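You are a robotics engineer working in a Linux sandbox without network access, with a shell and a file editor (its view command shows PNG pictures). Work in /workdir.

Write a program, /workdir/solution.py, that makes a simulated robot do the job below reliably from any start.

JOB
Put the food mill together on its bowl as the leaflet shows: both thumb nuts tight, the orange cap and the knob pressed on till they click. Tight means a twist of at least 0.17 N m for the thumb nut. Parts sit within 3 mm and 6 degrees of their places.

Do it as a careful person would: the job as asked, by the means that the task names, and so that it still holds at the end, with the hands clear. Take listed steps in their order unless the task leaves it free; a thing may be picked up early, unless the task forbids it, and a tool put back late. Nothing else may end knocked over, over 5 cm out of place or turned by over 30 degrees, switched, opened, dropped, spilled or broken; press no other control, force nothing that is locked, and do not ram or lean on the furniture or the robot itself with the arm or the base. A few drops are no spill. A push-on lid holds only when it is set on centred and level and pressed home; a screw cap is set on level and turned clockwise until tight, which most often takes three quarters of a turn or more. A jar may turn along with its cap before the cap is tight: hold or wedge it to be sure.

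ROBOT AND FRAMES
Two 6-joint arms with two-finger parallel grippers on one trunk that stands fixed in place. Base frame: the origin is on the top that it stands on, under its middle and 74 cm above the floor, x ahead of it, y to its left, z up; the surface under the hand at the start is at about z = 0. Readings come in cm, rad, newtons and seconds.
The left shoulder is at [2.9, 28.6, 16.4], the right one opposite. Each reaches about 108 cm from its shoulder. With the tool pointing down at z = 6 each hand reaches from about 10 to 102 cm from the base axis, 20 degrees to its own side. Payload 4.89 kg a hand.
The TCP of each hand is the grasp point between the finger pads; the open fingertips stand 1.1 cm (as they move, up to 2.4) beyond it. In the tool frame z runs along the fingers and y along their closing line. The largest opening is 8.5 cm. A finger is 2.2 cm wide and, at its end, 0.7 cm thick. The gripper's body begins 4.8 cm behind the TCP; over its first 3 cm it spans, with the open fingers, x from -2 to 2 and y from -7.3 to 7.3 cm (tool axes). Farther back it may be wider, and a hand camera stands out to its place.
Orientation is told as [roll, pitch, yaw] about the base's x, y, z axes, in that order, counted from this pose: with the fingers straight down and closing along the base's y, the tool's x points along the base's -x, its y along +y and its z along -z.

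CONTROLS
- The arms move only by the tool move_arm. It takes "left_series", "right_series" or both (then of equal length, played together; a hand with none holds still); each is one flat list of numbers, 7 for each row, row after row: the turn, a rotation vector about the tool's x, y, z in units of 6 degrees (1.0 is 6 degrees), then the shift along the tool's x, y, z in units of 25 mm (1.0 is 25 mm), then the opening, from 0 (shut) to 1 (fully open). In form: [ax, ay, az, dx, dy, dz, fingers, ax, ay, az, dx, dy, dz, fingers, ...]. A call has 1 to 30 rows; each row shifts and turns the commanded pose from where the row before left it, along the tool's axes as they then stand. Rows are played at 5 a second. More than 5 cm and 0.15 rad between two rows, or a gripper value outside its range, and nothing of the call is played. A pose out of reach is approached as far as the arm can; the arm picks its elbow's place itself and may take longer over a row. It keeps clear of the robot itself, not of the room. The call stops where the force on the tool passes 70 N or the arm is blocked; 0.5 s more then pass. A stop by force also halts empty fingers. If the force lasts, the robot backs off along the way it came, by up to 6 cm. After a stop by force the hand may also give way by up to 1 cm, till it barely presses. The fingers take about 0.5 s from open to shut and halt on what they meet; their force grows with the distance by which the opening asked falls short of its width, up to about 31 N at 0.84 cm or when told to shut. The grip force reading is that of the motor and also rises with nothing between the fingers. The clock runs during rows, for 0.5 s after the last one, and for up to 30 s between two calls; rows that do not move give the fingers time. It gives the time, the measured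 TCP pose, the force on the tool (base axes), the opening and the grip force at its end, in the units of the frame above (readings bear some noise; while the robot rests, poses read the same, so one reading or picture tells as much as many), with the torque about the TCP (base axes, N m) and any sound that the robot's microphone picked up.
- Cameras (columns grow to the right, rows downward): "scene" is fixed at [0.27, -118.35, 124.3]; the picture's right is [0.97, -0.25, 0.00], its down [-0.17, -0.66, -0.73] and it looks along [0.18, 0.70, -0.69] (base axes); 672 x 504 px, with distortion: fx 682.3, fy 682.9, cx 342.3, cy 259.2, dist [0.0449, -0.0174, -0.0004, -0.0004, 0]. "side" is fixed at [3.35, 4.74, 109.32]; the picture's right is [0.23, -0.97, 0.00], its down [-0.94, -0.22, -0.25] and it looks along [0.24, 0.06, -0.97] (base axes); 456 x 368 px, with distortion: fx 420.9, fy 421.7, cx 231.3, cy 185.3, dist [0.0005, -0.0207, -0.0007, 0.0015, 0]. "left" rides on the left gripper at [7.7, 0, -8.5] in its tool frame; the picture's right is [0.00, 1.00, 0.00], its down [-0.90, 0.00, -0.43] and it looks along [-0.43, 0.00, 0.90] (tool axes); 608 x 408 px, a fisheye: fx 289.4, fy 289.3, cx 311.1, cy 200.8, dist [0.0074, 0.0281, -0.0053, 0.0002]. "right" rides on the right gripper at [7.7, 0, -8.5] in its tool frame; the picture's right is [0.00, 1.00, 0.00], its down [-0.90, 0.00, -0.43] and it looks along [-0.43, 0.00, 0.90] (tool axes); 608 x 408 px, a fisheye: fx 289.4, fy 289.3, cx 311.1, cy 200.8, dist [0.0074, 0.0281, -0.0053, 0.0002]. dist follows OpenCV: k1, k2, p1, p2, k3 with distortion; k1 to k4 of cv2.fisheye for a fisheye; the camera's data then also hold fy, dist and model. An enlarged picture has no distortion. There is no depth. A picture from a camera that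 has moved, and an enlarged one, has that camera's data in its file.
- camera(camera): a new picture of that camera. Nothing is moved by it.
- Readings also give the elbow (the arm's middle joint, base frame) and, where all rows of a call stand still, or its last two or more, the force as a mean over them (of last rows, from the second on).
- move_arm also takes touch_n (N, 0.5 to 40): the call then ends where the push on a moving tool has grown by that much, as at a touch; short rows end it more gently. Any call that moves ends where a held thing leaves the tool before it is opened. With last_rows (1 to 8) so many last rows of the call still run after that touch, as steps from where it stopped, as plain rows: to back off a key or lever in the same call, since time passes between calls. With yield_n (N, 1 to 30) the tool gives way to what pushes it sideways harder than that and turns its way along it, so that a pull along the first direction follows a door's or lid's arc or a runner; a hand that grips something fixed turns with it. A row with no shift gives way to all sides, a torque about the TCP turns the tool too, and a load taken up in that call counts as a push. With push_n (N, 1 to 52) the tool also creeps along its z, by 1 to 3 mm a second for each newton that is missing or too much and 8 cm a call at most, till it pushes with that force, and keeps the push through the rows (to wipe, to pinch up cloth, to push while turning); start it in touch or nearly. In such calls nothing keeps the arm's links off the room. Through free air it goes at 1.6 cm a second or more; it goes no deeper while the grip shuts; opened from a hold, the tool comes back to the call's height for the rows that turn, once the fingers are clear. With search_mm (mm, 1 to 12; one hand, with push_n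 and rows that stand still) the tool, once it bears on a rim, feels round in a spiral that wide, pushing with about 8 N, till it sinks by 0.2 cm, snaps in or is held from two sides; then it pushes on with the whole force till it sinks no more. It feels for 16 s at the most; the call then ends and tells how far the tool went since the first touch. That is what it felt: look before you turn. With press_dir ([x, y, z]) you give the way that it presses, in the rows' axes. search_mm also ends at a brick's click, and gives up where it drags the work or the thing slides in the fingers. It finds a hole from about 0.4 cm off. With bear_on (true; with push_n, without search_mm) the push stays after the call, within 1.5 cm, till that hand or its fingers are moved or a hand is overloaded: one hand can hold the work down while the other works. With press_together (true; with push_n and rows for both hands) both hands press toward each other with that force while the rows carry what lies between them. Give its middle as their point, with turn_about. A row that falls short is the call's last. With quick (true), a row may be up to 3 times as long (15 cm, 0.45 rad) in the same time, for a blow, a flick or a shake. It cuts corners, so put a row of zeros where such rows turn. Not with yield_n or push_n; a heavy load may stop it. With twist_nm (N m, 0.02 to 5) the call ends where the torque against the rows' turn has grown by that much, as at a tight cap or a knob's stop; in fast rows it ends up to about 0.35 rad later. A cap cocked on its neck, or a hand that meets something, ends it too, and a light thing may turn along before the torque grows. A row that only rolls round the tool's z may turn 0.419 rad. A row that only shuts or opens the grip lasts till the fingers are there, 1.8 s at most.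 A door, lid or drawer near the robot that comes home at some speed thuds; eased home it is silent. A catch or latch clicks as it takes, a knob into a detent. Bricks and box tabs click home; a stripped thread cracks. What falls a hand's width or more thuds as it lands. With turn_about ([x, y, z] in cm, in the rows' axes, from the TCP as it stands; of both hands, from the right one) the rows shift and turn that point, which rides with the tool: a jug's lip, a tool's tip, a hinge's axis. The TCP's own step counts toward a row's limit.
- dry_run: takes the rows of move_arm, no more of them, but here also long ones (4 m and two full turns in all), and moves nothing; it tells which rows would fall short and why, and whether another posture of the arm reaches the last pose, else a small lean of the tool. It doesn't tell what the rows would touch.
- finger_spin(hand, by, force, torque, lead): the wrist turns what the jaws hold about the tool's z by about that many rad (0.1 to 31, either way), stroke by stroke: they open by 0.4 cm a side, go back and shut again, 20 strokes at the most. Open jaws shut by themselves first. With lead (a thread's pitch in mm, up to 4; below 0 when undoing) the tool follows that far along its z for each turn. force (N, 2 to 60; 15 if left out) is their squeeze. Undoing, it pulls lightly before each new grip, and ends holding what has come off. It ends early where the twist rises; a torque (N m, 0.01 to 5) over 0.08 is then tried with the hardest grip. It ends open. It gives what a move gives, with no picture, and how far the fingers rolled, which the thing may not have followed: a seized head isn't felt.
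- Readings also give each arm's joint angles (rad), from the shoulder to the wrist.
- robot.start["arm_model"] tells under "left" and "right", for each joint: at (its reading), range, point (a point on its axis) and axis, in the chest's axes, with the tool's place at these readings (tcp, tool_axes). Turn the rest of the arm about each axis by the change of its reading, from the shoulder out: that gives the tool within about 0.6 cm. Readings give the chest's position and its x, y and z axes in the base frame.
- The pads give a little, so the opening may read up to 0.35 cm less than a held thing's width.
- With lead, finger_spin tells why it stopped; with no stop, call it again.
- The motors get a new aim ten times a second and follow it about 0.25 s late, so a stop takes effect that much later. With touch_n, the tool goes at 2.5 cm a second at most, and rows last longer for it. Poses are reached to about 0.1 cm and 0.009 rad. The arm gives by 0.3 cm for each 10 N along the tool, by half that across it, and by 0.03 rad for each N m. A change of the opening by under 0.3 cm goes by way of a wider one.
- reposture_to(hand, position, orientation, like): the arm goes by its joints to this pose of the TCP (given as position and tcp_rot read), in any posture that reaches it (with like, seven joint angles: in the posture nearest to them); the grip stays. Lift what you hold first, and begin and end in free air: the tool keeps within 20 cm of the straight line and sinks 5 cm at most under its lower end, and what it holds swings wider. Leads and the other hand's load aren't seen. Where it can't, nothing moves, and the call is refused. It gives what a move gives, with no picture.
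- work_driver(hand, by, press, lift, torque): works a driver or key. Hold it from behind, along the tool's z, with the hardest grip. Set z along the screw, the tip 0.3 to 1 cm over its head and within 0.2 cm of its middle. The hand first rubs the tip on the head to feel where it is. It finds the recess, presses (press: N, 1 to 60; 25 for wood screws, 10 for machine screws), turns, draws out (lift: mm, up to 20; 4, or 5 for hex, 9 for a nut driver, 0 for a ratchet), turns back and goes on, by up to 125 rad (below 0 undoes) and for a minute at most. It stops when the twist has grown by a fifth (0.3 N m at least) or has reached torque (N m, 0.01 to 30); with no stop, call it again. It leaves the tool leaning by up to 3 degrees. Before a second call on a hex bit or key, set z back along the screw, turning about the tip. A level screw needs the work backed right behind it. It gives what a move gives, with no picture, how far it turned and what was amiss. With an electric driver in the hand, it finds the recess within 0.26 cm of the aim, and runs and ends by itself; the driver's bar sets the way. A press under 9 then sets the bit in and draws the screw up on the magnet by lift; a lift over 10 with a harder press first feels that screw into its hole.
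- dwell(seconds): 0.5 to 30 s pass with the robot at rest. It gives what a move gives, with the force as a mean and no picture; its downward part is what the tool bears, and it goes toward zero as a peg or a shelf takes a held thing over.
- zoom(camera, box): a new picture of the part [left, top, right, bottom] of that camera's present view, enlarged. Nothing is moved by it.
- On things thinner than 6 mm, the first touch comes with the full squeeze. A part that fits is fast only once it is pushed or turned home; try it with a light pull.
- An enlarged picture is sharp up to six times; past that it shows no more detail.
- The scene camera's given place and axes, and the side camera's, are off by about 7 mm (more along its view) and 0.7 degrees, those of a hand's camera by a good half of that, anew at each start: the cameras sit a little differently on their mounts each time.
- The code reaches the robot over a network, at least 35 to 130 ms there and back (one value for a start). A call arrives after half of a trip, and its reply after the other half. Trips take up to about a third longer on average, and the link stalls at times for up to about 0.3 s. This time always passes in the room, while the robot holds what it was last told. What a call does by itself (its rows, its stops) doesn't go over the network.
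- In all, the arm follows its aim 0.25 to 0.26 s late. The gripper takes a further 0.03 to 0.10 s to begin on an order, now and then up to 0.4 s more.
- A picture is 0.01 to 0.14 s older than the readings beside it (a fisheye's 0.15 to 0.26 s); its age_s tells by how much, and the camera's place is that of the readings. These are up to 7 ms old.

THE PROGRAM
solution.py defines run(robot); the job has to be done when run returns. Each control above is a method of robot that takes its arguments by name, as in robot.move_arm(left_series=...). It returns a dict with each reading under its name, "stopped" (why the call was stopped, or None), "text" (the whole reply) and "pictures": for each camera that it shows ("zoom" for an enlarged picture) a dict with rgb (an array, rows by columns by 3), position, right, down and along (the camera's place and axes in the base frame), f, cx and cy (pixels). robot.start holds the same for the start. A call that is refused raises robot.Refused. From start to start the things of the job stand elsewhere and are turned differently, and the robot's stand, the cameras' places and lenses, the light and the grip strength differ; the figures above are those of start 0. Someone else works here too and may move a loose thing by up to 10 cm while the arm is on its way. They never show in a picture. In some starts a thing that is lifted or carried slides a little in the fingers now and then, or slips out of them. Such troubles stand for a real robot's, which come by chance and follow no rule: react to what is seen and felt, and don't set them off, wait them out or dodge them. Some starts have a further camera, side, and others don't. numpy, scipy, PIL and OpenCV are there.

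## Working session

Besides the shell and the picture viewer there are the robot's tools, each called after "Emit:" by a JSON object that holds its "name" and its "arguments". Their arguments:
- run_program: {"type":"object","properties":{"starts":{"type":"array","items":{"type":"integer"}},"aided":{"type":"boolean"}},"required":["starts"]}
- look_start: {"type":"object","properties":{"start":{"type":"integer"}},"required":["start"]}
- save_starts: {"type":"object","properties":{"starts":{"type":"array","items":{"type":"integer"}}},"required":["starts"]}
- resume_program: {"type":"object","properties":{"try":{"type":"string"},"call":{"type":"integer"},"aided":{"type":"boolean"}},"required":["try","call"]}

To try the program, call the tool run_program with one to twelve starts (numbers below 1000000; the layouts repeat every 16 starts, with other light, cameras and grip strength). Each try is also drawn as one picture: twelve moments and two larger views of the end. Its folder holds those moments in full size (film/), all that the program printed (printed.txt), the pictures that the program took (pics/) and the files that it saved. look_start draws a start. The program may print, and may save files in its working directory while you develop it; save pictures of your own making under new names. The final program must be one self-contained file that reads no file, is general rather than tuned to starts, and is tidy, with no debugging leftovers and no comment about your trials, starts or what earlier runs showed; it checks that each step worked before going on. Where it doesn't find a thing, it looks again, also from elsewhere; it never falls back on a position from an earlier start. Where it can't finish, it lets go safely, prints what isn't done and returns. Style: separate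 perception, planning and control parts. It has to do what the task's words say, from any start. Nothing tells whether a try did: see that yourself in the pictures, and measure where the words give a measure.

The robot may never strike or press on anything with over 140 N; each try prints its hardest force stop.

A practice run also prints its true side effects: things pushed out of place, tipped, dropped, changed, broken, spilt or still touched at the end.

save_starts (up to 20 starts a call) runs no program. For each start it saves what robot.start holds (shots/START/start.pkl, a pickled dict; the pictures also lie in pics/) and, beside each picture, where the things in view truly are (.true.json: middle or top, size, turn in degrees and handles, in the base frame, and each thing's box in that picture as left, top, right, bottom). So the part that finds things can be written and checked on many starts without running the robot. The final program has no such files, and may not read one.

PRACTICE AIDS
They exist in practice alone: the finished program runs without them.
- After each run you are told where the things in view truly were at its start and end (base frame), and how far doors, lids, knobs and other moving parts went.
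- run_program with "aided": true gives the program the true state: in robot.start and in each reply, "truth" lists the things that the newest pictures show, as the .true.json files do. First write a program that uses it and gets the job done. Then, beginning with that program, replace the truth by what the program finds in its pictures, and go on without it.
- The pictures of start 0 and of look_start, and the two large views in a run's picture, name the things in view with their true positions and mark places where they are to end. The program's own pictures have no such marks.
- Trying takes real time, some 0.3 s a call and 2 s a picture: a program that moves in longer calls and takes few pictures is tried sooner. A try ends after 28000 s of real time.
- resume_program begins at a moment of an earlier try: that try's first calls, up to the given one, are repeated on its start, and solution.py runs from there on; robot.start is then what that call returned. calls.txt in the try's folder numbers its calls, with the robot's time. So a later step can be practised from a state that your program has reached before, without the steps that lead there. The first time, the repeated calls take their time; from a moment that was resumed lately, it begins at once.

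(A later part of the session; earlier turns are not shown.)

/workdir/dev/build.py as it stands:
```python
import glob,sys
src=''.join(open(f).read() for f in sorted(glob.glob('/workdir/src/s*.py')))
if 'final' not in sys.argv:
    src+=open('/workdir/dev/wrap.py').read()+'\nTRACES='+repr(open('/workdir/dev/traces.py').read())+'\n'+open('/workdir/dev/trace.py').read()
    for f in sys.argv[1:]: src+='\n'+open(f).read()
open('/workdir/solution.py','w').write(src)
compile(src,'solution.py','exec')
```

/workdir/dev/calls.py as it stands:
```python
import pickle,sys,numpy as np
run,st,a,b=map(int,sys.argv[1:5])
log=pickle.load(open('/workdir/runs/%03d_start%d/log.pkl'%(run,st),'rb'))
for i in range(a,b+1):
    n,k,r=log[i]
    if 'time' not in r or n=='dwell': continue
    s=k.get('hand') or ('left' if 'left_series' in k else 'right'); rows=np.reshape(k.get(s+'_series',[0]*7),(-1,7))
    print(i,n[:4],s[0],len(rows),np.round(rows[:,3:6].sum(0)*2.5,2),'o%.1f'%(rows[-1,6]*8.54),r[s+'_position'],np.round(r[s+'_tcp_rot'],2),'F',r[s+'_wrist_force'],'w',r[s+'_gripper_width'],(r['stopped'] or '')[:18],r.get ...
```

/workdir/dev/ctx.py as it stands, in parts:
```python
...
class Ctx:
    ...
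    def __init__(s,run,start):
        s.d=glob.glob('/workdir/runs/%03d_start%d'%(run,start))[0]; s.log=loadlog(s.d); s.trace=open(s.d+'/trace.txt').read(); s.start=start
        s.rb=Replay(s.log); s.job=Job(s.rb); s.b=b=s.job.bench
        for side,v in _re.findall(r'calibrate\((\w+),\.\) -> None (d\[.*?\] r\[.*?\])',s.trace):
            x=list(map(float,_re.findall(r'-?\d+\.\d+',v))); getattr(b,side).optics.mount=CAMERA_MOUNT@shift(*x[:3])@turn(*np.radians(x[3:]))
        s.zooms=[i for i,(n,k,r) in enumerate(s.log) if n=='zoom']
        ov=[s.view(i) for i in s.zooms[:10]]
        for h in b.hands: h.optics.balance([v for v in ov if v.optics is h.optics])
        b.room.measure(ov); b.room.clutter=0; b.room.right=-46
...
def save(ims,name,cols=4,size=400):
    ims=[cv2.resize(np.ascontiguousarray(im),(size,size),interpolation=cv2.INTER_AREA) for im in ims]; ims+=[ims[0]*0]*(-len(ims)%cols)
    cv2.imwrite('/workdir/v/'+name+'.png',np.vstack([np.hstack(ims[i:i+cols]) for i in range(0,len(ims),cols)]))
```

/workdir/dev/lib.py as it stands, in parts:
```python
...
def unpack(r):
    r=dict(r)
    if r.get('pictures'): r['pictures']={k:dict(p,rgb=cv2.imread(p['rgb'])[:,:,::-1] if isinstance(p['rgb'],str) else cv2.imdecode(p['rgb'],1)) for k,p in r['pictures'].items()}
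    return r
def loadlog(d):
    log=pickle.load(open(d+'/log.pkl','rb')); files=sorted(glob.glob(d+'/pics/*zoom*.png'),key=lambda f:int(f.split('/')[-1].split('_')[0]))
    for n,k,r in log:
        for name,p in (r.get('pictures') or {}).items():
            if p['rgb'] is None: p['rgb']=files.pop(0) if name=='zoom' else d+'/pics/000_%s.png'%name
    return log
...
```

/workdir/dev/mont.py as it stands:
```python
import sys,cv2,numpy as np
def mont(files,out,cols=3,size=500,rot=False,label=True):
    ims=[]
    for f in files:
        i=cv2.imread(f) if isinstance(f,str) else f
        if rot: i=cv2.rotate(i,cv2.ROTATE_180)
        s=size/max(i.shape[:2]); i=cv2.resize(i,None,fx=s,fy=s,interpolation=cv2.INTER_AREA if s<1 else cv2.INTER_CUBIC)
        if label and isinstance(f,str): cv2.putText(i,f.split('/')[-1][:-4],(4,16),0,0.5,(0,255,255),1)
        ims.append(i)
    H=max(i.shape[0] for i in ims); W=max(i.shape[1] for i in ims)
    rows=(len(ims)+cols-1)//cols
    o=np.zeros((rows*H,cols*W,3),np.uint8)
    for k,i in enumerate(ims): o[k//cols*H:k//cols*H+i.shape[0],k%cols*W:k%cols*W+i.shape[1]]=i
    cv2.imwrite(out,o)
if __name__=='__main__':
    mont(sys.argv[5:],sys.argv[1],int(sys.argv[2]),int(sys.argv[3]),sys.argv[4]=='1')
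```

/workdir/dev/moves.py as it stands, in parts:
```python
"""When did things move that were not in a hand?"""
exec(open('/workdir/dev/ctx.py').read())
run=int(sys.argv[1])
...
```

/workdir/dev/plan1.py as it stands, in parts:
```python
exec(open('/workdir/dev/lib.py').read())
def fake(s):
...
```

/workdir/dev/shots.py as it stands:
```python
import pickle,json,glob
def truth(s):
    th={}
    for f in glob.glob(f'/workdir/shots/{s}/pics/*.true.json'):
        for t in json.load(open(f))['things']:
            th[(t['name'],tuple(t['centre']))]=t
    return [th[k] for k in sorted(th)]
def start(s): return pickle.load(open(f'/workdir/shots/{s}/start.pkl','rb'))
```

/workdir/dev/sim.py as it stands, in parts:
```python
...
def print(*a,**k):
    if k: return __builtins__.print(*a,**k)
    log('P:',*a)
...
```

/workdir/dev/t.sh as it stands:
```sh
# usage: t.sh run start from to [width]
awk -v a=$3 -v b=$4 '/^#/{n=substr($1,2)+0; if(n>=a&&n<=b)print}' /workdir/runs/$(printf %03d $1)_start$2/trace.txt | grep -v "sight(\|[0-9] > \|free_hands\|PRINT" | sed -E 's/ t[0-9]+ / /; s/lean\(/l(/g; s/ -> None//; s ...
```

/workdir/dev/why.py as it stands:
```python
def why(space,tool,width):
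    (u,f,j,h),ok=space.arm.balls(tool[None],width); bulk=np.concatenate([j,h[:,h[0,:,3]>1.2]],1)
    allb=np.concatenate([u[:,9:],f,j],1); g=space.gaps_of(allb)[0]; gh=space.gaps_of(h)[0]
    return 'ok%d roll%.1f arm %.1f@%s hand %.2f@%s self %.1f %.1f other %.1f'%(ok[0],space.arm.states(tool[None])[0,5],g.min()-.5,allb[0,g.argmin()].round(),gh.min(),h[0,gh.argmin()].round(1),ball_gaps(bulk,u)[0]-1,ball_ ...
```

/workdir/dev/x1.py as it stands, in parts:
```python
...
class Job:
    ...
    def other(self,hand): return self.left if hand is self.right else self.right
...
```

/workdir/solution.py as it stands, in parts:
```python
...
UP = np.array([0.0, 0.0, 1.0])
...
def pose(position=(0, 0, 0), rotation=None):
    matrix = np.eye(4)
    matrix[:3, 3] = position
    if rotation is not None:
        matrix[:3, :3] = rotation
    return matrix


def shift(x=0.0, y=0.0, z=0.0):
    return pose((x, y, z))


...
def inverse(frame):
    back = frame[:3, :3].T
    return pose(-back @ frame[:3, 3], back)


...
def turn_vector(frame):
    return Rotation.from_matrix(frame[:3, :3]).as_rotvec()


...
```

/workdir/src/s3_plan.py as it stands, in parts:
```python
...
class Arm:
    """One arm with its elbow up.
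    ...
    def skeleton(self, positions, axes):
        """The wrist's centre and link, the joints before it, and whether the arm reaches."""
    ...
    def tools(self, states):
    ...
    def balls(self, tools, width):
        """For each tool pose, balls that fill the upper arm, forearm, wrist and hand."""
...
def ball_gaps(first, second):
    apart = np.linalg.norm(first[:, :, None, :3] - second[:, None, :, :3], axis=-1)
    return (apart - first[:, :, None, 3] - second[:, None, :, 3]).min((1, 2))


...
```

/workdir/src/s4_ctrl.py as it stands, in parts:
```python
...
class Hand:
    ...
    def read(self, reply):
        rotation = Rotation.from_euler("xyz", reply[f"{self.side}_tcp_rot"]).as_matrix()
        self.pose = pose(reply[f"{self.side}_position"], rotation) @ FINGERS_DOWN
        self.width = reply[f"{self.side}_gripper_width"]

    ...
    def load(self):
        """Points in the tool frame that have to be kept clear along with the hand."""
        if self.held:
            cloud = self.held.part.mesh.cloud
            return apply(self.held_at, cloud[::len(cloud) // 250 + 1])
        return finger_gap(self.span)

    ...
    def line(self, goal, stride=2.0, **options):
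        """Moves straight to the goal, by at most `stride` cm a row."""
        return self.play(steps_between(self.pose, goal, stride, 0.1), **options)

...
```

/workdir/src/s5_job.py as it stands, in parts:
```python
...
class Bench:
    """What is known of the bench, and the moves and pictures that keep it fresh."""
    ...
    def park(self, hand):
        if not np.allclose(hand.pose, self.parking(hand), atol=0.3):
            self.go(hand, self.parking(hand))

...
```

```bash
cd /workdir; bash dev/t.sh 30 57 20 137 170 | grep -v "^ "; echo; bash dev/t.sh 30 52 365 440 150 | grep -v "^ "; echo;  bash dev/t.sh 30 48 128 200 150 | grep -v "^ "
```

```text
#41 calibrate(left,.) d[-0.020 0.214 -0.197] r[-0.14 -0.02 0.15] bowl [26.15 9.63 -0.02] l(0.0 0.0) yaw 0.0 err[-0.05 0.03 -0.02] dyaw-0.0 tilt0.0 sc0.73
#54 calibrate(right,.) d[-0.079 -0.205 0.477] r[0.21 0.16 -0.41] bowl [26.15 9.64 0.01] l(0.0 0.0) yaw 0.0 err[-0.05 0.04 0.01] dyaw-0.0 tilt0.0 sc0.73
#55 take_stock(.) room 64.0 72.0 -48.0
#55 choose_layout() right 20
#61 locate(left,hopper) -> . hopper [29.97 39.12 0.34] l(0.0 0.0) yaw -90.1 err[-0.09 0.03 -0.10] dyaw-0.1 tilt0.0 sc0.67
#70 pick w0.41 held [30.01 39.14 3.10] l(-1.0 -0.4) yaw -90.0 err[-0.52 0.32 0.30] dyaw-4.0 tilt4.0
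#74 watch_load(left) w0.33 held [26.31 11.11 9.07] l(0.4 -4.9) yaw 26.1 err[-0.04 -0.03 -0.06] dyaw-0.9 tilt5.0
#76 glance(left,.) -> True bowl [26.40 9.96 0.00] l(-0.0 0.0) yaw -0.0 err[0.20 0.36 0.00] dyaw0.0 tilt0.0 sc0.76
#76 line_up [26.40 9.96 5.20] l(0.0 0.0) yaw 20.0 w0.33 held [26.30 11.11 9.08] l(0.4 -4.9) yaw 26.1 err[-0.05 -0.03 -0.05] dyaw-0.9 tilt5.0
#81 fd(2.80) -> True z13.33 F[ 0.3 -0.4 -1.7] [26.39 9.93 6.78] l(-0.1 -0.1) yaw 20.1 
#85 fd(2.43) -> True z13.38 F[-1.2 -0.5  0.9] [26.52 10.01 6.84] l(-0.2 -0.1) yaw 20.0 
#89 fd(2.49) -> True z13.42 F[ 0.  -0.1 -0.1] [26.44 10.11 6.86] l(0.0 -0.0) yaw 20.1 
#93 fd(2.51) -> True z13.23 F[-0.6 -0.8 -1.2] [26.27 10.03 6.68] l(-0.1 -0.0) yaw 20.0 
#97 fd(2.33) -> True z13.07 F[ 1.2  0.5 -1.4] [26.29 9.84 6.51] l(0.0 -0.0) yaw 20.1 
#101 fd(2.16) -> True z13.23 F[ 0.1 -0.3 -1.2] [26.41 9.87 6.67] l(0.0 -0.0) yaw 20.1 
#105 fd(2.32) -> True z13.16 F[ 0.6 -0.2 -1.7] [26.51 9.99 6.60] l(0.0 -0.0) yaw 20.1 
#109 fd(2.25) -> True z13.27 F[-0.8 -0.2 -0.8] [26.59 10.16 6.72] l(-0.1 -0.0) yaw 20.0 
#113 fd(2.37) -> True z13.09 F[ 0.3 -0.2 -1.9] [26.33 10.18 6.54] l(-0.1 -0.2) yaw 20.0 
#117 fd(2.19) -> True z11.81 F[ 0.4 -0.4 -0.8] [26.20 10.14 5.27] l(-0.1 -0.1) yaw 20.0 
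#117 insert w0.33 held [26.20 10.14 5.27] l(-0.1 -0.1) yaw 20.0 err[-0.02 -0.02 -0.07] dyaw-1.0 tilt1.0
#125 inspect(left,hopper) -> . hopper [26.19 10.09 5.13] l(0.2 0.2) yaw 21.1 err[-0.05 -0.03 -0.10] dyaw0.1 tilt0.0 sc0.74
#125 check(left,hopper) d[0.000 0.000 0.000] r[0.00 0.00 21.11]
#125 put_on(hopper) 
#131 locate(left,sieve disc) -> . sieve disc [23.02 25.08 0.41] l(0.0 0.0) yaw 0.0 err[-0.08 -0.02 -0.04] dyaw0.0 tilt0.0 sc0.92
#137 ! pick the left arm fell short
#137 ! put_on(sieve disc) the left arm fell short

#367 inspect(left,thumb nut) -> . thumb nut [15.12 9.94 12.76] l(0.7 1.3) yaw 9.5 err[-0.07 0.06 -0.04] dyaw6.5 tilt0.0 sc0.78 | hopper [22.85 9.96 5.
#367 check(left,thumb nut) d[-0.029 -0.014 -0.037] r[-1.21 0.79 9.46]
#367 put_on(thumb nut) 
#374 locate(right,crank) -> . crank [20.90 -22.65 0.13] l(1.0 7.4) yaw 75.8 err[-0.01 -0.05 0.05] dyaw-0.2 tilt7.0 sc0.77
#382 pick w2.24 held [20.87 -22.64 3.16] l(1.4 7.6) yaw 75.7 err[0.07 -0.04 0.06] dyaw-0.3 tilt7.0
#384 ! fd(3.30) the right arm fell short
#384 ! set_down(right,.) the right arm fell short
#384 ! put_on(crank) the right arm fell short
#387 ! fd(3.30) the right arm fell short
#387 ! set_down(right) the right arm fell short
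#390 ! fd(3.30) the right arm fell short
#390 ! set_down(right) the right arm fell short
#393 fd(3.30) -> False z3.47 F[ 0.4  0.1 -0.5] [19.94 -21.98 0.93] l(-0.0 -0.2) yaw 29.9 
#395 set_down(right) 
#420 take_stock(.) room 74.0 77.5 -46.0
#426 locate(left,crank) -> . crank [20.23 -21.80 0.12] l(6.3 4.1) yaw 29.8 err[-0.03 -0.06 0.03] dyaw-0.2 tilt7.0 sc0.76
#434 pick w2.24 held [20.17 -21.82 3.02] l(6.3 4.0) yaw 29.3 err[0.01 -0.01 -0.07] dyaw0.3 tilt7.0
#440 glance(right,.) -> True hopper [22.90 9.96 5.20] l(0.0 0.0) yaw -0.1 err[-0.00 0.00 -0.04] dyaw-0.1 tilt0.0 sc0.69

#128 locate(right,paddle) -> . paddle [11.23 -10.58 -0.01] l(0.0 0.0) yaw 160.8 err[0.01 -0.06 -0.03] dyaw-0.2 tilt0.0 sc0.85
#136 pick w0.97 held [11.05 -10.65 3.13] l(-0.2 0.3) yaw 160.9 err[0.03 -0.00 2.51] dyaw1.9 tilt4.0
#137 STOPPED move_arm stopped in row 9 (right hand): the held thing left the tool; the commanded pose is now the measured one
#137 ! line_up(right,[27.58 8.93 5.91] l(0.0 0.0) yaw 159.6) the paddle slipped out of the fingers
#137 ! put_on(paddle) the paddle slipped out of the fingers
#200 take_stock(.) room 74.0 72.0 -46.3
```

```bash
cd /workdir; cat > dev/pics.py <<'EOF'
exec(open('/workdir/dev/ctx.py').read())
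ims=[]
for spec in sys.argv[1:]:
    run,st,a,b=map(int,spec.split(':')); log=loadlog('/workdir/runs/%03d_start%d'%(run,st))
    for i in range(a,b+1):
        if log[i][0]=='zoom':
            p=log[i][2]['pictures']['zoom']; im=np.ascontiguousarray(p['rgb'][...,::-1]); cv2.putText(im,'%d#%d'%(st,i),(10,40),0,1.3,(0,0,255),3); ims.append(im)
save(ims,'p',cols=min(4,len(ims)),size=380)
EOF
python3 dev/pics.py 30:56:212:222 30:57:74:76 30:56:440:445 || cat dev/lib.py
```

```text
import glob,sys,pickle,time
sys.path.insert(0,'/workdir/dev')
for f in sorted(glob.glob('/workdir/src/s*.py')): exec(compile(open(f).read(),f,'exec'))
np.set_printoptions(precision=3,suppress=True,linewidth=160)
from mont import mont
import shots
def oldload(f,side='left',mount=None):
    p=pickle.load(open('/workdir/runs/'+f+'.pkl','rb'))
    Rt=Rotation.from_matrix(np.c_[p['right'],p['down'],p['along']]).as_matrix()@CAMERA_MOUNT[:3,:3].T
    return View(p,pose(p['tcp'],Rt),CAMERA_MOUNT if mount is None else mount)
def draw(mesh,frame,view,im=None,col=(0,0,255)):
    if im is None: im=np.clip(view.rgb[:,:,::-1]*1.2,0,255).astype(np.uint8).copy()
    o=Outline(mesh,frame,view)
    for u in o.pixels(frame): cv2.circle(im,(int(round(u[0]*8)),int(round(u[1]*8))),8,col,-1,cv2.LINE_AA,3)
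    return im
def show(T): return '['+' '.join('%.3f'%x for x in T[:3,3])+'] lean(%.1f %.1f) yaw %.1f'%(*np.degrees(T[:2,2]),np.degrees(yaw_of(T)))
def err(T): return 'd[%.3f %.3f %.3f] r[%.2f %.2f %.2f]'%(*T[:3,3],*np.degrees(turn_vector(T)))
NAMES={'puree bowl':BOWL,'mill hopper':HOPPER,'sieve disc':SIEVE,'mill paddle':PADDLE,'spacer sleeve':SLEEVE,'bridge bar':BRIDGE,'thumb nut':NUT,'mill crank':CRANK,'shaft cap':CAP,'crank knob':KNOB,'hopper tray':LARGE_TRAY,'crank tray':SMALL_TRAY}
def tpose(t):
    part=NAMES[t['name']]; c=list(t['centre'])
    if 'tray' in t['name']: return upright([c[0],c[1],0],np.radians(t['yaw']))
    return upright(c,np.radians(t['yaw']))@turn(y=np.radians(t['tilt']) if part is CRANK else 0)@shift(*-part.mesh.middle)
def truths(s): return [(NAMES[t['name']],tpose(t)) for t in shots.truth(s%16) if t['name'] in NAMES]
def unpack(r):
    r=dict(r)
    if r.get('pictures'): r['pictures']={k:dict(p,rgb=cv2.imread(p['rgb'])[:,:,::-1] if isinstance(p['rgb'],str) else cv2.imdecode(p['rgb'],1)) for k,p in r['pictures'].items()}
    return r
def loadlog(d):
    log=pickle.load(open(d+'/log.pkl','rb')); files=sorted(glob.glob(d+'/pics/*zoom*.png'),key=lambda f:int(f.split('/')[-1].split('_')[0]))
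    for n,k,r in log:
        for name,p in (r.get('pictures') or {}).items():
            if p['rgb'] is None: p['rgb']=files.pop(0) if name=='zoom' else d+'/pics/000_%s.png'%name
    return log
class Replay:
    class Refused(Exception): pass
    def __init__(s,log): s.start=unpack(log[0][2])
    def zoom(s,**k): return unpack(s.reply)
def logviews(d,mounts=None):
    """[(call, side, view)] of a run"""
    log=loadlog(d); rb=Replay(log); hands={s:Hand(rb,s,[]) for s in('left','right')}; out=[]; hands['left'].other,hands['right'].other=hands['right'],hands['left']
    for i,(n,k,r) in enumerate(log):
        if 'time' in r:
            for h in hands.values(): h.read(r)
        if n=='zoom':
            h=hands[k['camera']]; rb.reply=r
            if mounts: h.optics.mount=mounts[h.side]
            v=h.look((30,0,0),5,pause=0); v.side=h.side
            out.append((i,h.side,v))
    return out
SURVEYS=sorted(glob.glob('/workdir/runs/02[34]_*'),key=lambda d:int(d.split('start')[1]))

def survey(d,cal=True):
    s=int(d.split('start')[1]); M=pickle.load(open('/workdir/dev/mounts.pkl','rb'))
    vs=[v for _,_,v in logviews(d,M[s] if cal else None)[:9 if '023' in d else 12]]
    for side in('left','right'):
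        own=[v for v in vs if v.side==side]; own[0].optics.balance(own)
    return s,vs
COL={'wood':(40,90,140),'cream':(150,230,240),'green':(0,200,0),'orange':(0,120,255),'blue':(160,80,0),'grey':(220,220,220),'black':(255,0,255)}
def tintim(v,op=None):
    im=np.zeros_like(v.rgb)
    for k,c in COL.items(): im[v.tints[k]]=c
    if op is not None: im[~op]//=3
    return imTraceback (most recent call last):
  File "/workdir/dev/pics.py", line 7, in <module>
    p=log[i][2]['pictures']['zoom']; im=np.ascontiguousarray(p['rgb'][...,::-1]); cv2.putText(im,'%d#%d'%(st,i),(10,40),0,1.3,(0,0,255),3); ims.append(im)
                                                             ~~~~~~~~^^^^^^^^^^
TypeError: string indices must be integers, not 'tuple'
```

```bash
cd /workdir; sed -i "s/im=np.ascontiguousarray(p\['rgb'\]\[...,::-1\])/im=cv2.imread(p['rgb'])/" dev/pics.py; python3 dev/pics.py 30:56:212:222 30:57:73:76 30:56:441:445; python3 dev/calls.py 30 56 440 446; bash dev/t.sh 30 48 137 215 170 | cut -c1-170 | grep -v "^ "; grep -A14 "#200 .* take_stock(.) ->" runs/030_start48/trace.txt | cut -c1-140
```

```text
440 move r 3 [0. 0. 0.] o4.1 [44.07, -19.1, 9.21] [-0.   -0.58  1.05] F [-1.0, -0.7, 0.2] w 4.03  
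441 move r 5 [ 2.03 -0.87  2.52] o4.1 [44.74, -19.89, 5.99] [ 0.   -0.52  1.37] F [-0.8, -0.8, 1.1] w 4.03  
444 move r 2 [-0.12  0.03  2.72] o4.1 [44.88, -18.65, 3.65] [ 0.   -0.52  1.37] F [0.3, 1.0, 0.4] w 4.03  
445 move r 1 [-0.16 -0.1   1.13] o4.1 [45.12, -17.96, 2.89] [-0.   -0.53  1.37] F [-1.3, 0.9, 0.6] w 4.03 stopped in row 1 ( 
446 move r 3 [0. 0. 0.] o5.2 [45.12, -17.96, 2.89] [-0.   -0.53  1.37] F [-0.6, 0.0, 0.4] w 5.24  
#137 STOPPED move_arm stopped in row 9 (right hand): the held thing left the tool; the commanded pose is now the measured one
#137 ! line_up(right,[27.58 8.93 5.91] l(0.0 0.0) yaw 159.6) the paddle slipped out of the fingers
#137 ! put_on(paddle) the paddle slipped out of the fingers
#200 take_stock(.) room 74.0 72.0 -46.3
#206 locate(right,paddle) -> . paddle [12.98 -6.53 0.30] l(16.1 -1.3) yaw 156.4 err[0.01 0.02 -0.02] dyaw-0.6 tilt17.0 sc0.89
#214 pick w0.98 held [12.98 -6.54 3.28] l(15.8 -1.4) yaw 156.2 err[-0.01 -0.01 -0.03] dyaw-0.8 tilt17.0
#200 t346 take_stock(.) -> None room 74.0 72.0 -46.3
    bowl [27.56 8.81 0.00] lean(0.0 0.0) yaw 0.0 err[0.06 -0.09 0.00] dyaw 0.0 tilt 0.0 sc0.71
    hopper [27.56 8.81 5.20] lean(0.0 0.0) yaw 159.4 err[-0.03 -0.16 -0.04] dyaw -0.6 tilt 0.0 sc0.72
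    sieve disc [27.54 8.73 5.61] lean(-0.2 -0.8) yaw -50.5 err[-0.06 -0.29 -0.04] dyaw 0.0 tilt 0.0 sc0.81
    paddle [12.94 -6.47 0.21] lean(15.9 -1.2) yaw 156.6 err[-0.05 0.08 -0.10] dyaw -0.4 tilt 17.0 sc0.85
    sleeve [26.29 -35.35 -0.09] lean(-1.3 -0.5) yaw -0.0 err[0.45 0.03 -0.14] dyaw 0.0 tilt 0.0 sc0.56
    bridge bar [35.16 -18.14 1.09] lean(-3.1 1.3) yaw 89.3 err[0.14 -0.13 -0.21] dyaw -0.7 tilt 0.0 sc0.77
    thumb nut [44.46 12.58 -0.08] lean(-0.1 -0.0) yaw 1.9 err[0.06 -0.22 -0.08] dyaw 11.9 tilt 0.0 sc0.80
    thumb nut [50.55 -18.53 -0.01] lean(-0.1 0.0) yaw 0.0 err[-0.05 -0.23 -0.01] dyaw -4.0 tilt 0.0 sc0.78
    crank [41.56 3.77 0.03] lean(-1.3 -7.9) yaw -58.8 err[0.01 -0.19 -0.01] dyaw 0.2 tilt 7.0 sc0.71
    orange cap [30.53 -34.33 0.31] lean(-0.4 0.1) yaw 0.0 err[-0.07 -0.13 0.31] dyaw -0.0 tilt 0.0 sc0.85
    knob [26.95 -2.31 0.03] lean(-0.9 -0.6) yaw -0.0 err[0.03 -0.12 -0.02] dyaw 0.0 tilt 0.0 sc0.83
    large tray [39.54 33.46 0.12] lean(-0.1 -0.1) yaw 90.1 err[-0.06 -0.24 0.12] dyaw 0.1 tilt 0.0 sc0.64
    small tray [37.94 -18.19 -0.02] lean(-0.1 0.1) yaw -90.4 err[-0.06 -0.18 -0.07] dyaw -0.4 tilt 0.0 sc0.63
#200 t346 > put_on(paddle)
```

View /workdir/v/p.png

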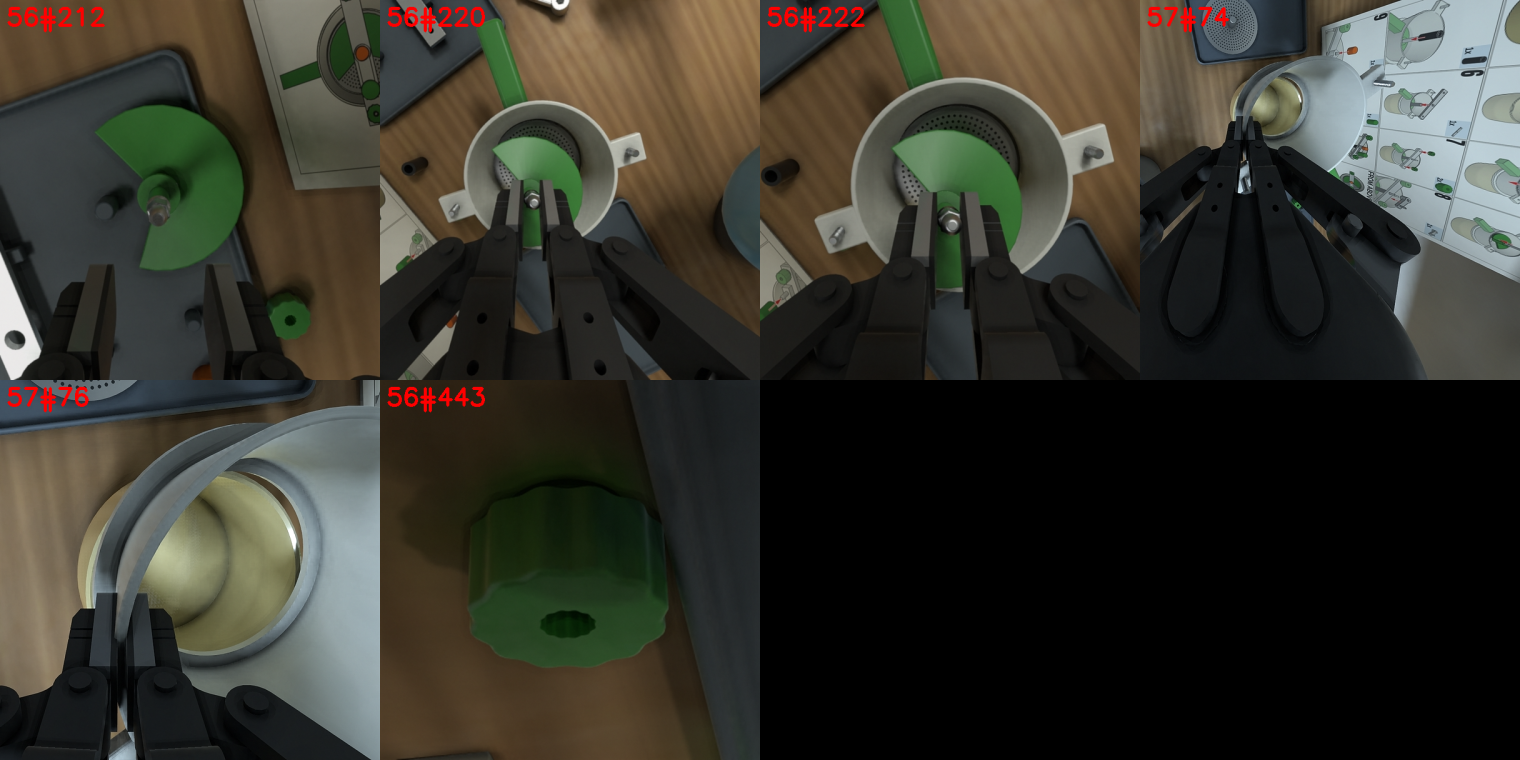

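```bash
cd /workdir; python3 dev/calls.py 30 52 382 395; cat > dev/x_dry.py <<'EOF'

def _run(robot):
    b=Bench(robot); rng=np.random.default_rng(1); out=[]
    for h in b.hands: h.line(shift(x=min(27-h.pose[0,3],0))@h.pose,stride=4)
    for h in b.hands: b.park(h)
    for n in range(900):
        h=b.hands[n%2]; arm=h.arm; side=np.sign(arm.base[1]); s0=arm.states(h.pose[None])[0]
        st=rng.uniform([2,-15,1.5,-.85,-.85,-2.9],[45,55,32,.85,.85,2.9],(200,6)); st[:,1]*=side
        st=st[np.hypot(st[:,3],st[:,4])<.9]
        (up,fore,joint,hand),ok=arm.balls(arm.tools(st),4.0); bulk=np.concatenate([joint,hand],1)
        g=np.minimum(ball_gaps(bulk,up),ball_gaps(hand,fore))
        c=st[ok&(g<rng.uniform(-2,3))&(g>-5)]
        if not len(c): continue
        goal=c[0]; mid=goal.copy()
        if n%4>1: mid=goal+rng.normal(size=6)*[6,6,3,.15,.15,1]; mid[5]=np.clip(mid[5],-2.9,2.9); mid[3:5]*=min(1,.88/np.hypot(*mid[3:5])); mid[2]=max(mid[2],3)
        else: mid=(s0+goal)/2
        states=np.concatenate([np.linspace(s0,mid,13)[1:],np.linspace(mid,goal,19)[1:]]); tools=arm.tools(states)
        steps=[inverse(a)@c for a,c in zip([h.pose,*tools],tools)]
        rows=[[*turn_vector(s)/np.radians(6),*s[:3,3]/2.5,4/8.54] for s in steps]
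        try: r=robot.dry_run(**{h.side+'_series':np.ravel(rows).tolist()}); text=r['text']
        except robot.Refused as e: text='REFUSED %s'%e
        out.append((h.side,tools,text,h.other.pose))
    pickle.dump(out,open('dry.pkl','wb'))
EOF
python3 dev/build.py dev/x_dry.py
```

```text
382 move r 4 [ 0.4  -0.02 -2.97] o0.0 [20.93, -22.33, 5.68] [-0.01  0.14  1.32] F [0.5, -0.6, -1.6] w 2.24  
383 move r 5 [0.02 0.99 0.13] o0.0 [19.97, -21.96, 5.53] [ 0.   -0.    1.05] F [0.3, -1.0, 0.6] w 2.24  
384 move r 12 [ 0.02 -0.01  3.3 ] o0.0 [20.0, -21.97, 3.51] [ 0.   -0.    1.05] F [-0.4, 0.2, 0.8] w 2.24  
385 move r 6 [-0.01  0.   -3.5 ] o0.0 [19.9, -22.1, 7.0] [ 0.   -0.    1.05] F [0.0, -0.1, -0.5] w 2.24  
386 move r 6 [-0.09 -0.07  1.46] o0.0 [20.02, -22.05, 5.52] [0.   0.   1.56] F [-0.3, 1.1, -1.1] w 2.24  
387 move r 12 [0.  0.  3.3] o0.0 [20.1, -21.99, 3.36] [0.   0.   1.56] F [-0.2, 0.6, -0.4] w 2.24  
388 move r 6 [ 0.   0.  -3.5] o0.0 [19.99, -21.98, 6.85] [-0.    0.    1.56] F [0.1, 0.8, -1.3] w 2.24  
389 move r 29 [ 0.   -0.    1.31] o0.0 [20.02, -22.03, 5.45] [-0.    0.   -1.04] F [-0.6, -0.1, -0.2] w 2.24  
390 move r 12 [0.   0.01 3.3 ] o0.0 [20.08, -21.99, 3.27] [-0.    0.   -1.04] F [0.2, 0.1, 0.0] w 2.24  
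391 move r 6 [ 0.   -0.01 -3.5 ] o0.0 [20.14, -22.02, 6.85] [-0.    0.   -1.04] F [0.0, 0.4, -0.1] w 2.24  
392 move r 17 [ 0.14 -0.04  1.31] o0.0 [19.91, -21.96, 5.48] [ 0.   -0.    0.52] F [0.1, 0.6, -0.6] w 2.24  
393 move r 12 [ 0.01 -0.01  3.3 ] o0.0 [19.91, -22.0, 3.47] [ 0.   -0.    0.52] F [0.4, 0.1, -0.5] w 2.24  
394 move r 3 [0. 0. 0.] o3.4 [19.91, -22.0, 3.47] [ 0.   -0.    0.52] F [-0.9, 0.3, -0.5] w 3.45  
395 move r 3 [-0.  -0.  -5.1] o3.4 [19.84, -22.01, 8.66] [ 0.   -0.    0.52] F [-0.2, -1.4, 0.5] w 3.45  
```

Emit:
{"name": "run_program", "arguments": {"starts": [5], "aided": true}}

```text
start 5: the program ran to its end; ended at 133 s after 901 calls; force stops 0; side effects: none; picture: runs/031_start5/film.png
truly, at the start (base frame, cm): puree bowl middle [22.4, 6.4, 3.5], turned 47.0 degrees; mill hopper middle [37.8, 41.7, 4.6], turned -90.0 degrees; sieve disc middle [34.4, 27.7, 1.7], turned -90.0 degrees; mill paddle middle [42.1, -32.1, 4.7], turned -166.0 degrees; spacer sleeve middle [43.7, -9.1, 2.2], turned 15.0 degrees; bridge bar middle [35.0, -18.0, 1.6], turned -90.0 degrees; mill crank middle [42.5, 13.5, 1.2], turned 157.0 degrees; thumb nut middle [21.0, -10.1, 0.8], turned 154.0 degrees; thumb nut middle [40.8, -14.1, 1.2], turned -28.0 degrees; shaft cap middle [22.7, -27.8, 0.8], turned -17.0 degrees; crank knob middle [30.7, -35.2, 1.7], turned -82.0 degrees; crank tray middle [38.0, -18.0, 1.2], turned -90.0 degrees; food mill leaflet middle [62.7, 7.0, 13.3], turned -91.0 degrees; hopper tray middle [38.3, 36.5, 0.6], turned -90.0 degrees
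truly, at the end (base frame, cm): puree bowl middle [22.4, 6.4, 3.5], turned 47.0 degrees; mill hopper middle [37.8, 41.7, 4.6], turned -90.0 degrees; sieve disc middle [34.4, 27.7, 1.7], turned -90.0 degrees; mill paddle middle [42.1, -32.1, 4.7], turned -166.0 degrees; spacer sleeve middle [43.7, -9.1, 2.2], turned 15.0 degrees; bridge bar middle [35.0, -18.0, 1.6], turned -90.0 degrees; mill crank middle [42.5, 13.5, 1.2], turned 157.0 degrees; thumb nut middle [21.0, -10.1, 0.8], turned 154.0 degrees; thumb nut middle [40.8, -14.1, 1.2], turned -28.0 degrees; shaft cap middle [22.7, -27.8, 0.8], turned -17.0 degrees; crank knob middle [30.7, -35.2, 1.7], turned -82.0 degrees; hopper tray middle [38.3, 36.5, 0.6], turned -90.0 degrees; crank tray middle [38.0, -18.0, 1.2], turned -90.0 degrees; folded yellow baby t-shirt middle [27.0, -65.5, 3.0], turned -89.0 degrees; folded yellow baby t-shirt middle [27.8, -65.2, 1.0], turned -91.0 degrees
calls 902 pics 0 cpu 19 wall 392 MB 128
```

```bash
cd /workdir; cat > dev/q.py <<'EOF'
exec(open('/workdir/dev/lib.py').read())
import collections
D=pickle.load(open('/workdir/runs/031_start5/dry.pkl','rb'))
print(len(D)); 
for d in D[:5]: print(d[2][:700],'\n')
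print(collections.Counter(re.sub(r'[\d.]+','#',m) for d in D for m in re.findall(r'row \d+: ([^;)]*)',d[2])[:1]))
EOF
python3 dev/q.py
```

```text
897
left hand would fall short: row 15, 16, 17, 18, 19, 20, 21, 22, 23, 24, 25, 26, 27, 28, 29, 30 (row 15: the arm would meet the robot's body; short by 0.6 cm and 0.052 rad; no clear posture reaches the last pose from here; it does with the tool turned by [0.175, -0.017, -0.209] rad about the base axes) 

right hand would fall short: row 9, 10, 11, 12, 13, 14, 15, 16, 17, 18, 19, 20, 21, 22, 23, 24, 25, 26, 27, 28, 29, 30 (row 9: the arm would meet the robot's body; short by 1.5 cm and 0.035 rad; no clear posture reaches the last pose from here; it does with the tool turned by [-0.262, -0.244, 0.384] rad about the base axes) 

left hand would fall short: row 10, 11, 12, 13, 14, 15, 16, 17, 18, 19, 20, 21, 22, 23, 24, 25, 26, 27, 28, 29, 30 (row 10: the arm would meet the robot's body; short by 0.8 cm and 0.07 rad; no clear posture reaches the last pose from here) 

right hand would fall short: row 11, 12, 13, 14, 15, 16, 17, 18, 19, 20, 21, 22, 23, 24, 25, 26, 27, 28, 29, 30 (row 11: the arm would meet the robot's body; short by 0.4 cm and 0.052 rad; no clear posture reaches the last pose from here) 

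left hand would fall short: row 9, 10, 11, 12, 13, 14, 15, 16, 17 (row 9: the arm would meet the robot's body; short by 0.4 cm and 0.14 rad; no clear posture reaches the last pose from here; it does with the tool turned by [-0.07, -0.175, 0.192] rad about the base axes) 

Counter({"the arm would meet the robot's body": 674, "the arm can't take that pose from this posture": 28, 'the arm would meet the other arm': 9})
```

```bash
cd /workdir; cat > dev/dry.py <<'EOF'
exec(open('/workdir/dev/lib.py').read())
D=pickle.load(open('/workdir/runs/031_start5/dry.pkl','rb')); st=loadlog('/workdir/runs/031_start5')[0][2]
arms={s:Arm(np.add(st['chest position'],st['arm_model'][s]['point'][0])) for s in('left','right')}
OK={s:[] for s in arms}; BAD={s:[] for s in arms}; WHY={s:[] for s in arms}
for side,tools,text,other in D:
    m=re.search(r'\(row (\d+): ([^;]*); short by ([\d.]+) cm and ([\d.]+)',text)
    k=int(m.group(1))-1 if m else 30
    OK[side]+=list(tools[max(k-4,0):k])
    if m and 'other arm' not in m.group(2): BAD[side].append(tools[k]); WHY[side].append(m.group(2)[8:13])
def feats(arm,tools):
    tools=np.array(tools); (up,fore,joint,hand),ok=arm.balls(tools,4.0)
    centre,link,wrist,elbow,inw,_=arm.skeleton(tools[:,:3,3],tools[:,:3,2])
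    A={'w1':joint[:,:4],'w2':joint[:,4:8],'w3':joint[:,8:],'fing':hand[:,:-5],'body':hand[:,-5:-3],'cam':hand[:,-3:-1],'back':hand[:,-1:]}
    B={'ped':up[:,:3],'sh':up[:,3:6],'up':up[:,6:16],'elb':up[:,16:],'fore':fore}
    f={a+'-'+b:ball_gaps(A[a],B[b]) for a in A for b in B if not (a in('w1','w2') and b=='fore')}
    allb=np.concatenate([up[:,9:],fore,joint,hand],1)
    for n,(low,high) in {'trunk1':((-300,-6,0),(9,6,11)),'trunk2':((-300,-4,0),(3,4,300))}.items():
        be=np.maximum(np.array(low)-allb[...,:3],allb[...,:3]-high); f[n]=(np.linalg.norm(np.maximum(be,0),axis=-1)+np.minimum(be.max(-1),0)-allb[...,3]).min(1)
    f['reach']=np.linalg.norm(wrist-arm.base,axis=1)-15
    f['link']=np.linalg.norm(np.cross(tools[:,:3,2],inw),axis=1)*10
    f['span']=np.hypot(*(centre-arm.base)[:,:2].T)-13.4
    e=elbow-arm.base; ah=np.cross(inw*-np.sign(arm.base[1]),UP); f['rise']=10*(3.2-np.arctan2(e[:,2],(e*ah).sum(1))%6.283)
    return f
def both(X): 
    fs=[feats(arms[s],X[s]) for s in arms]; return {k:np.concatenate([f[k] for f in fs]) for k in fs[0]}
ok,bad=both(OK),both(BAD); why=np.array(WHY['left']+WHY['right'])
if __name__=='__main__':
    left=np.ones(len(why),bool)
    for _ in range(10):
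        lim={k:np.percentile(ok[k],0.3) for k in ok}; k=max(ok,key=lambda k:(left&(bad[k]<lim[k]+.7)).sum()); hit=left&(bad[k]<lim[k]+.7)
        print(k,'ok min %.1f p.3 %.1f'%(ok[k].min(),lim[k]),'explains',hit.sum(),'left',(left&~hit).sum()); left&=~hit
    for i in np.flatnonzero(left)[:25]: print(why[i],[(k,round(float(bad[k][i]),1)) for k in sorted(bad,key=lambda k:bad[k][i])[:5]])
EOF
python3 dev/dry.py
```

```text
w1-elb ok min 28.1 p.3 28.1 explains 702 left 0
w1-ped ok min 3.3 p.3 3.7 explains 0 left 0
w1-ped ok min 3.3 p.3 3.7 explains 0 left 0
w1-ped ok min 3.3 p.3 3.7 explains 0 left 0
w1-ped ok min 3.3 p.3 3.7 explains 0 left 0
w1-ped ok min 3.3 p.3 3.7 explains 0 left 0
w1-ped ok min 3.3 p.3 3.7 explains 0 left 0
w1-ped ok min 3.3 p.3 3.7 explains 0 left 0
w1-ped ok min 3.3 p.3 3.7 explains 0 left 0
w1-ped ok min 3.3 p.3 3.7 explains 0 left 0
```

```bash
cd /workdir; cat > dev/q.py <<'EOF'
__name__='x'; exec(open('/workdir/dev/dry.py').read())
left=np.ones(len(why),bool); lim={k:np.percentile(ok[k],0.2) for k in ok}
print({k:round(float(v),1) for k,v in lim.items() if v<6})
for _ in range(12):
    k=max((k for k in ok if lim[k]<6),key=lambda k:(left&(bad[k]<lim[k]+.3)).sum()); hit=left&(bad[k]<lim[k]+.3)
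    print(k,'ok min %.1f p %.1f'%(ok[k].min(),lim[k]),'explains',hit.sum(),'left',(left&~hit).sum()); left&=~hit
for i in np.flatnonzero(left)[:40]: print(why[i],[(k,round(float(bad[k][i]),1)) for k in sorted(bad,key=lambda k:bad[k][i])[:5]])
EOF
python3 dev/q.py
```

```text
{'w1-ped': 3.6, 'w1-sh': 4.0, 'w1-up': 4.3, 'w2-sh': 2.2, 'w2-up': 2.4, 'w3-sh': 4.6, 'w3-fore': 2.7, 'fing-ped': 1.4, 'fing-sh': 0.1, 'fing-up': 1.6, 'fing-fore': 2.6, 'body-ped': 5.3, 'body-sh': 2.9, 'body-up': 5.0, 'body-fore': 2.9, 'cam-ped': 1.4, 'cam-sh': -0.5, 'cam-up': 1.4, 'cam-fore': -3.1, 'back-sh': 1.7, 'back-up': 3.2, 'back-fore': 0.2, 'trunk1': -2.1, 'trunk2': -9.4, 'reach': 0.0, 'link': 4.6, 'span': -0.1, 'rise': 3.0}
fing-up ok min 0.7 p 1.6 explains 130 left 572
span ok min -0.6 p -0.1 explains 57 left 515
w1-ped ok min 3.3 p 3.6 explains 30 left 485
cam-sh ok min -1.5 p -0.5 explains 29 left 456
fing-sh ok min -0.4 p 0.1 explains 22 left 434
fing-ped ok min 0.3 p 1.4 explains 16 left 418
body-up ok min 4.2 p 5.0 explains 13 left 405
fing-fore ok min 2.1 p 2.6 explains 10 left 395
body-ped ok min 4.2 p 5.3 explains 6 left 389
trunk1 ok min -3.4 p -2.1 explains 6 left 383
cam-up ok min 0.7 p 1.4 explains 5 left 378
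rise ok min 2.6 p 3.0 explains 2 left 376
would [('fing-sh', 1.7), ('fing-up', 3.1), ('fing-ped', 7.0), ('w3-fore', 7.7), ('cam-fore', 8.6)]
would [('fing-ped', 1.8), ('fing-sh', 2.3), ('cam-fore', 2.7), ('w3-fore', 6.2), ('fing-up', 7.1)]
would [('trunk2', -5.2), ('span', 2.5), ('fing-sh', 4.6), ('fing-up', 5.6), ('rise', 5.9)]
would [('trunk2', -5.9), ('fing-sh', 1.6), ('fing-up', 3.0), ('span', 4.9), ('rise', 6.3)]
would [('trunk2', -8.6), ('cam-fore', 3.0), ('w3-fore', 5.9), ('body-fore', 7.2), ('link', 8.3)]
would [('trunk2', -8.2), ('span', 0.6), ('fing-sh', 3.3), ('rise', 4.3), ('fing-up', 4.8)]
would [('fing-sh', 1.5), ('fing-up', 3.2), ('w3-fore', 7.6), ('body-sh', 8.2), ('rise', 8.5)]
would [('fing-sh', 0.9), ('fing-up', 2.5), ('body-sh', 7.6), ('w3-fore', 7.7), ('fing-ped', 8.1)]
would [('fing-sh', 1.4), ('trunk2', 3.0), ('fing-up', 3.9), ('fing-ped', 4.5), ('cam-fore', 6.1)]
would [('trunk2', 0.0), ('fing-sh', 0.8), ('fing-up', 2.4), ('w3-fore', 7.5), ('body-sh', 7.8)]
would [('trunk2', -6.5), ('fing-sh', 0.8), ('span', 2.4), ('fing-up', 2.5), ('rise', 5.4)]
would [('fing-sh', 2.7), ('fing-up', 4.4), ('span', 4.8), ('fing-ped', 5.1), ('cam-fore', 5.6)]
would [('trunk2', -7.6), ('fing-sh', 1.0), ('span', 2.4), ('fing-up', 2.9), ('rise', 5.2)]
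would [('trunk2', -4.2), ('fing-sh', 3.2), ('span', 4.0), ('fing-up', 4.7), ('rise', 6.4)]
would [('trunk2', -7.5), ('fing-sh', 1.8), ('fing-up', 3.0), ('span', 3.6), ('rise', 5.7)]
would [('trunk2', 0.2), ('fing-sh', 2.1), ('fing-up', 4.4), ('fing-ped', 5.2), ('cam-fore', 6.0)]
would [('fing-sh', 0.9), ('fing-up', 2.6), ('span', 6.4), ('trunk2', 6.9), ('rise', 7.1)]
would [('fing-sh', 2.0), ('fing-up', 4.1), ('trunk2', 5.2), ('w3-fore', 7.2), ('body-sh', 8.1)]
would [('fing-sh', 1.1), ('fing-up', 2.4), ('fing-ped', 6.5), ('w3-fore', 7.7), ('body-sh', 8.1)]
would [('trunk2', -6.4), ('span', 2.2), ('fing-sh', 3.7), ('fing-up', 5.2), ('rise', 5.6)]
would [('fing-sh', 0.6), ('trunk2', 1.1), ('fing-up', 2.0), ('fing-ped', 7.0), ('body-sh', 7.6)]
would [('trunk2', -8.5), ('span', 0.6), ('fing-sh', 1.6), ('fing-up', 3.1), ('rise', 4.0)]
would [('trunk2', -4.7), ('cam-fore', -0.9), ('trunk1', 1.0), ('w3-fore', 4.8), ('body-fore', 5.5)]
would [('trunk2', 0.6), ('fing-sh', 1.2), ('fing-up', 3.1), ('cam-sh', 4.5), ('body-sh', 5.9)]
would [('trunk2', -5.7), ('span', 2.1), ('fing-sh', 4.2), ('rise', 5.6), ('fing-up', 5.7)]
would [('trunk2', -1.2), ('fing-sh', 2.1), ('fing-ped', 3.1), ('fing-up', 6.2), ('w3-fore', 7.2)]
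would [('fing-sh', 1.2), ('fing-ped', 3.0), ('fing-up', 4.6), ('span', 4.6), ('rise', 6.2)]
would [('fing-sh', 1.8), ('fing-ped', 2.7), ('fing-up', 6.2), ('w3-fore', 7.2), ('cam-fore', 7.7)]
would [('trunk2', -2.6), ('cam-fore', -0.9), ('w3-fore', 3.9), ('body-fore', 4.4), ('link', 6.2)]
would [('fing-sh', 1.6), ('fing-up', 2.9), ('fing-ped', 7.2), ('w3-fore', 7.7), ('body-sh', 8.4)]
would [('trunk2', 0.3), ('fing-sh', 1.9), ('fing-up', 3.8), ('w3-fore', 7.4), ('body-sh', 8.1)]
would [('fing-sh', 2.1), ('fing-up', 4.4), ('trunk2', 4.6), ('fing-ped', 5.4), ('cam-fore', 6.0)]
would [('trunk2', -1.7), ('cam-sh', 1.3), ('fing-sh', 1.4), ('cam-up', 3.0), ('fing-ped', 3.1)]
would [('fing-sh', 1.9), ('fing-up', 3.3), ('span', 4.9), ('rise', 6.3), ('fing-ped', 7.7)]
would [('trunk2', -7.7), ('span', 1.4), ('rise', 5.0), ('fing-sh', 5.5), ('fing-up', 7.2)]
would [('fing-ped', 2.4), ('fing-sh', 4.9), ('back-fore', 5.0), ('w3-fore', 5.8), ('reach', 6.7)]
would [('trunk2', -4.5), ('fing-sh', 3.0), ('span', 3.7), ('fing-up', 4.7), ('rise', 6.2)]
would [('fing-ped', 2.0), ('fing-sh', 2.5), ('cam-sh', 6.0), ('w3-fore', 6.3), ('back-fore', 7.4)]
would [('cam-sh', 0.4), ('cam-up', 1.9), ('fing-sh', 3.1), ('body-sh', 3.8), ('trunk2', 4.1)]
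would [('fing-sh', 1.1), ('fing-up', 2.3), ('fing-ped', 6.2), ('span', 7.6), ('w3-fore', 7.7)]
```

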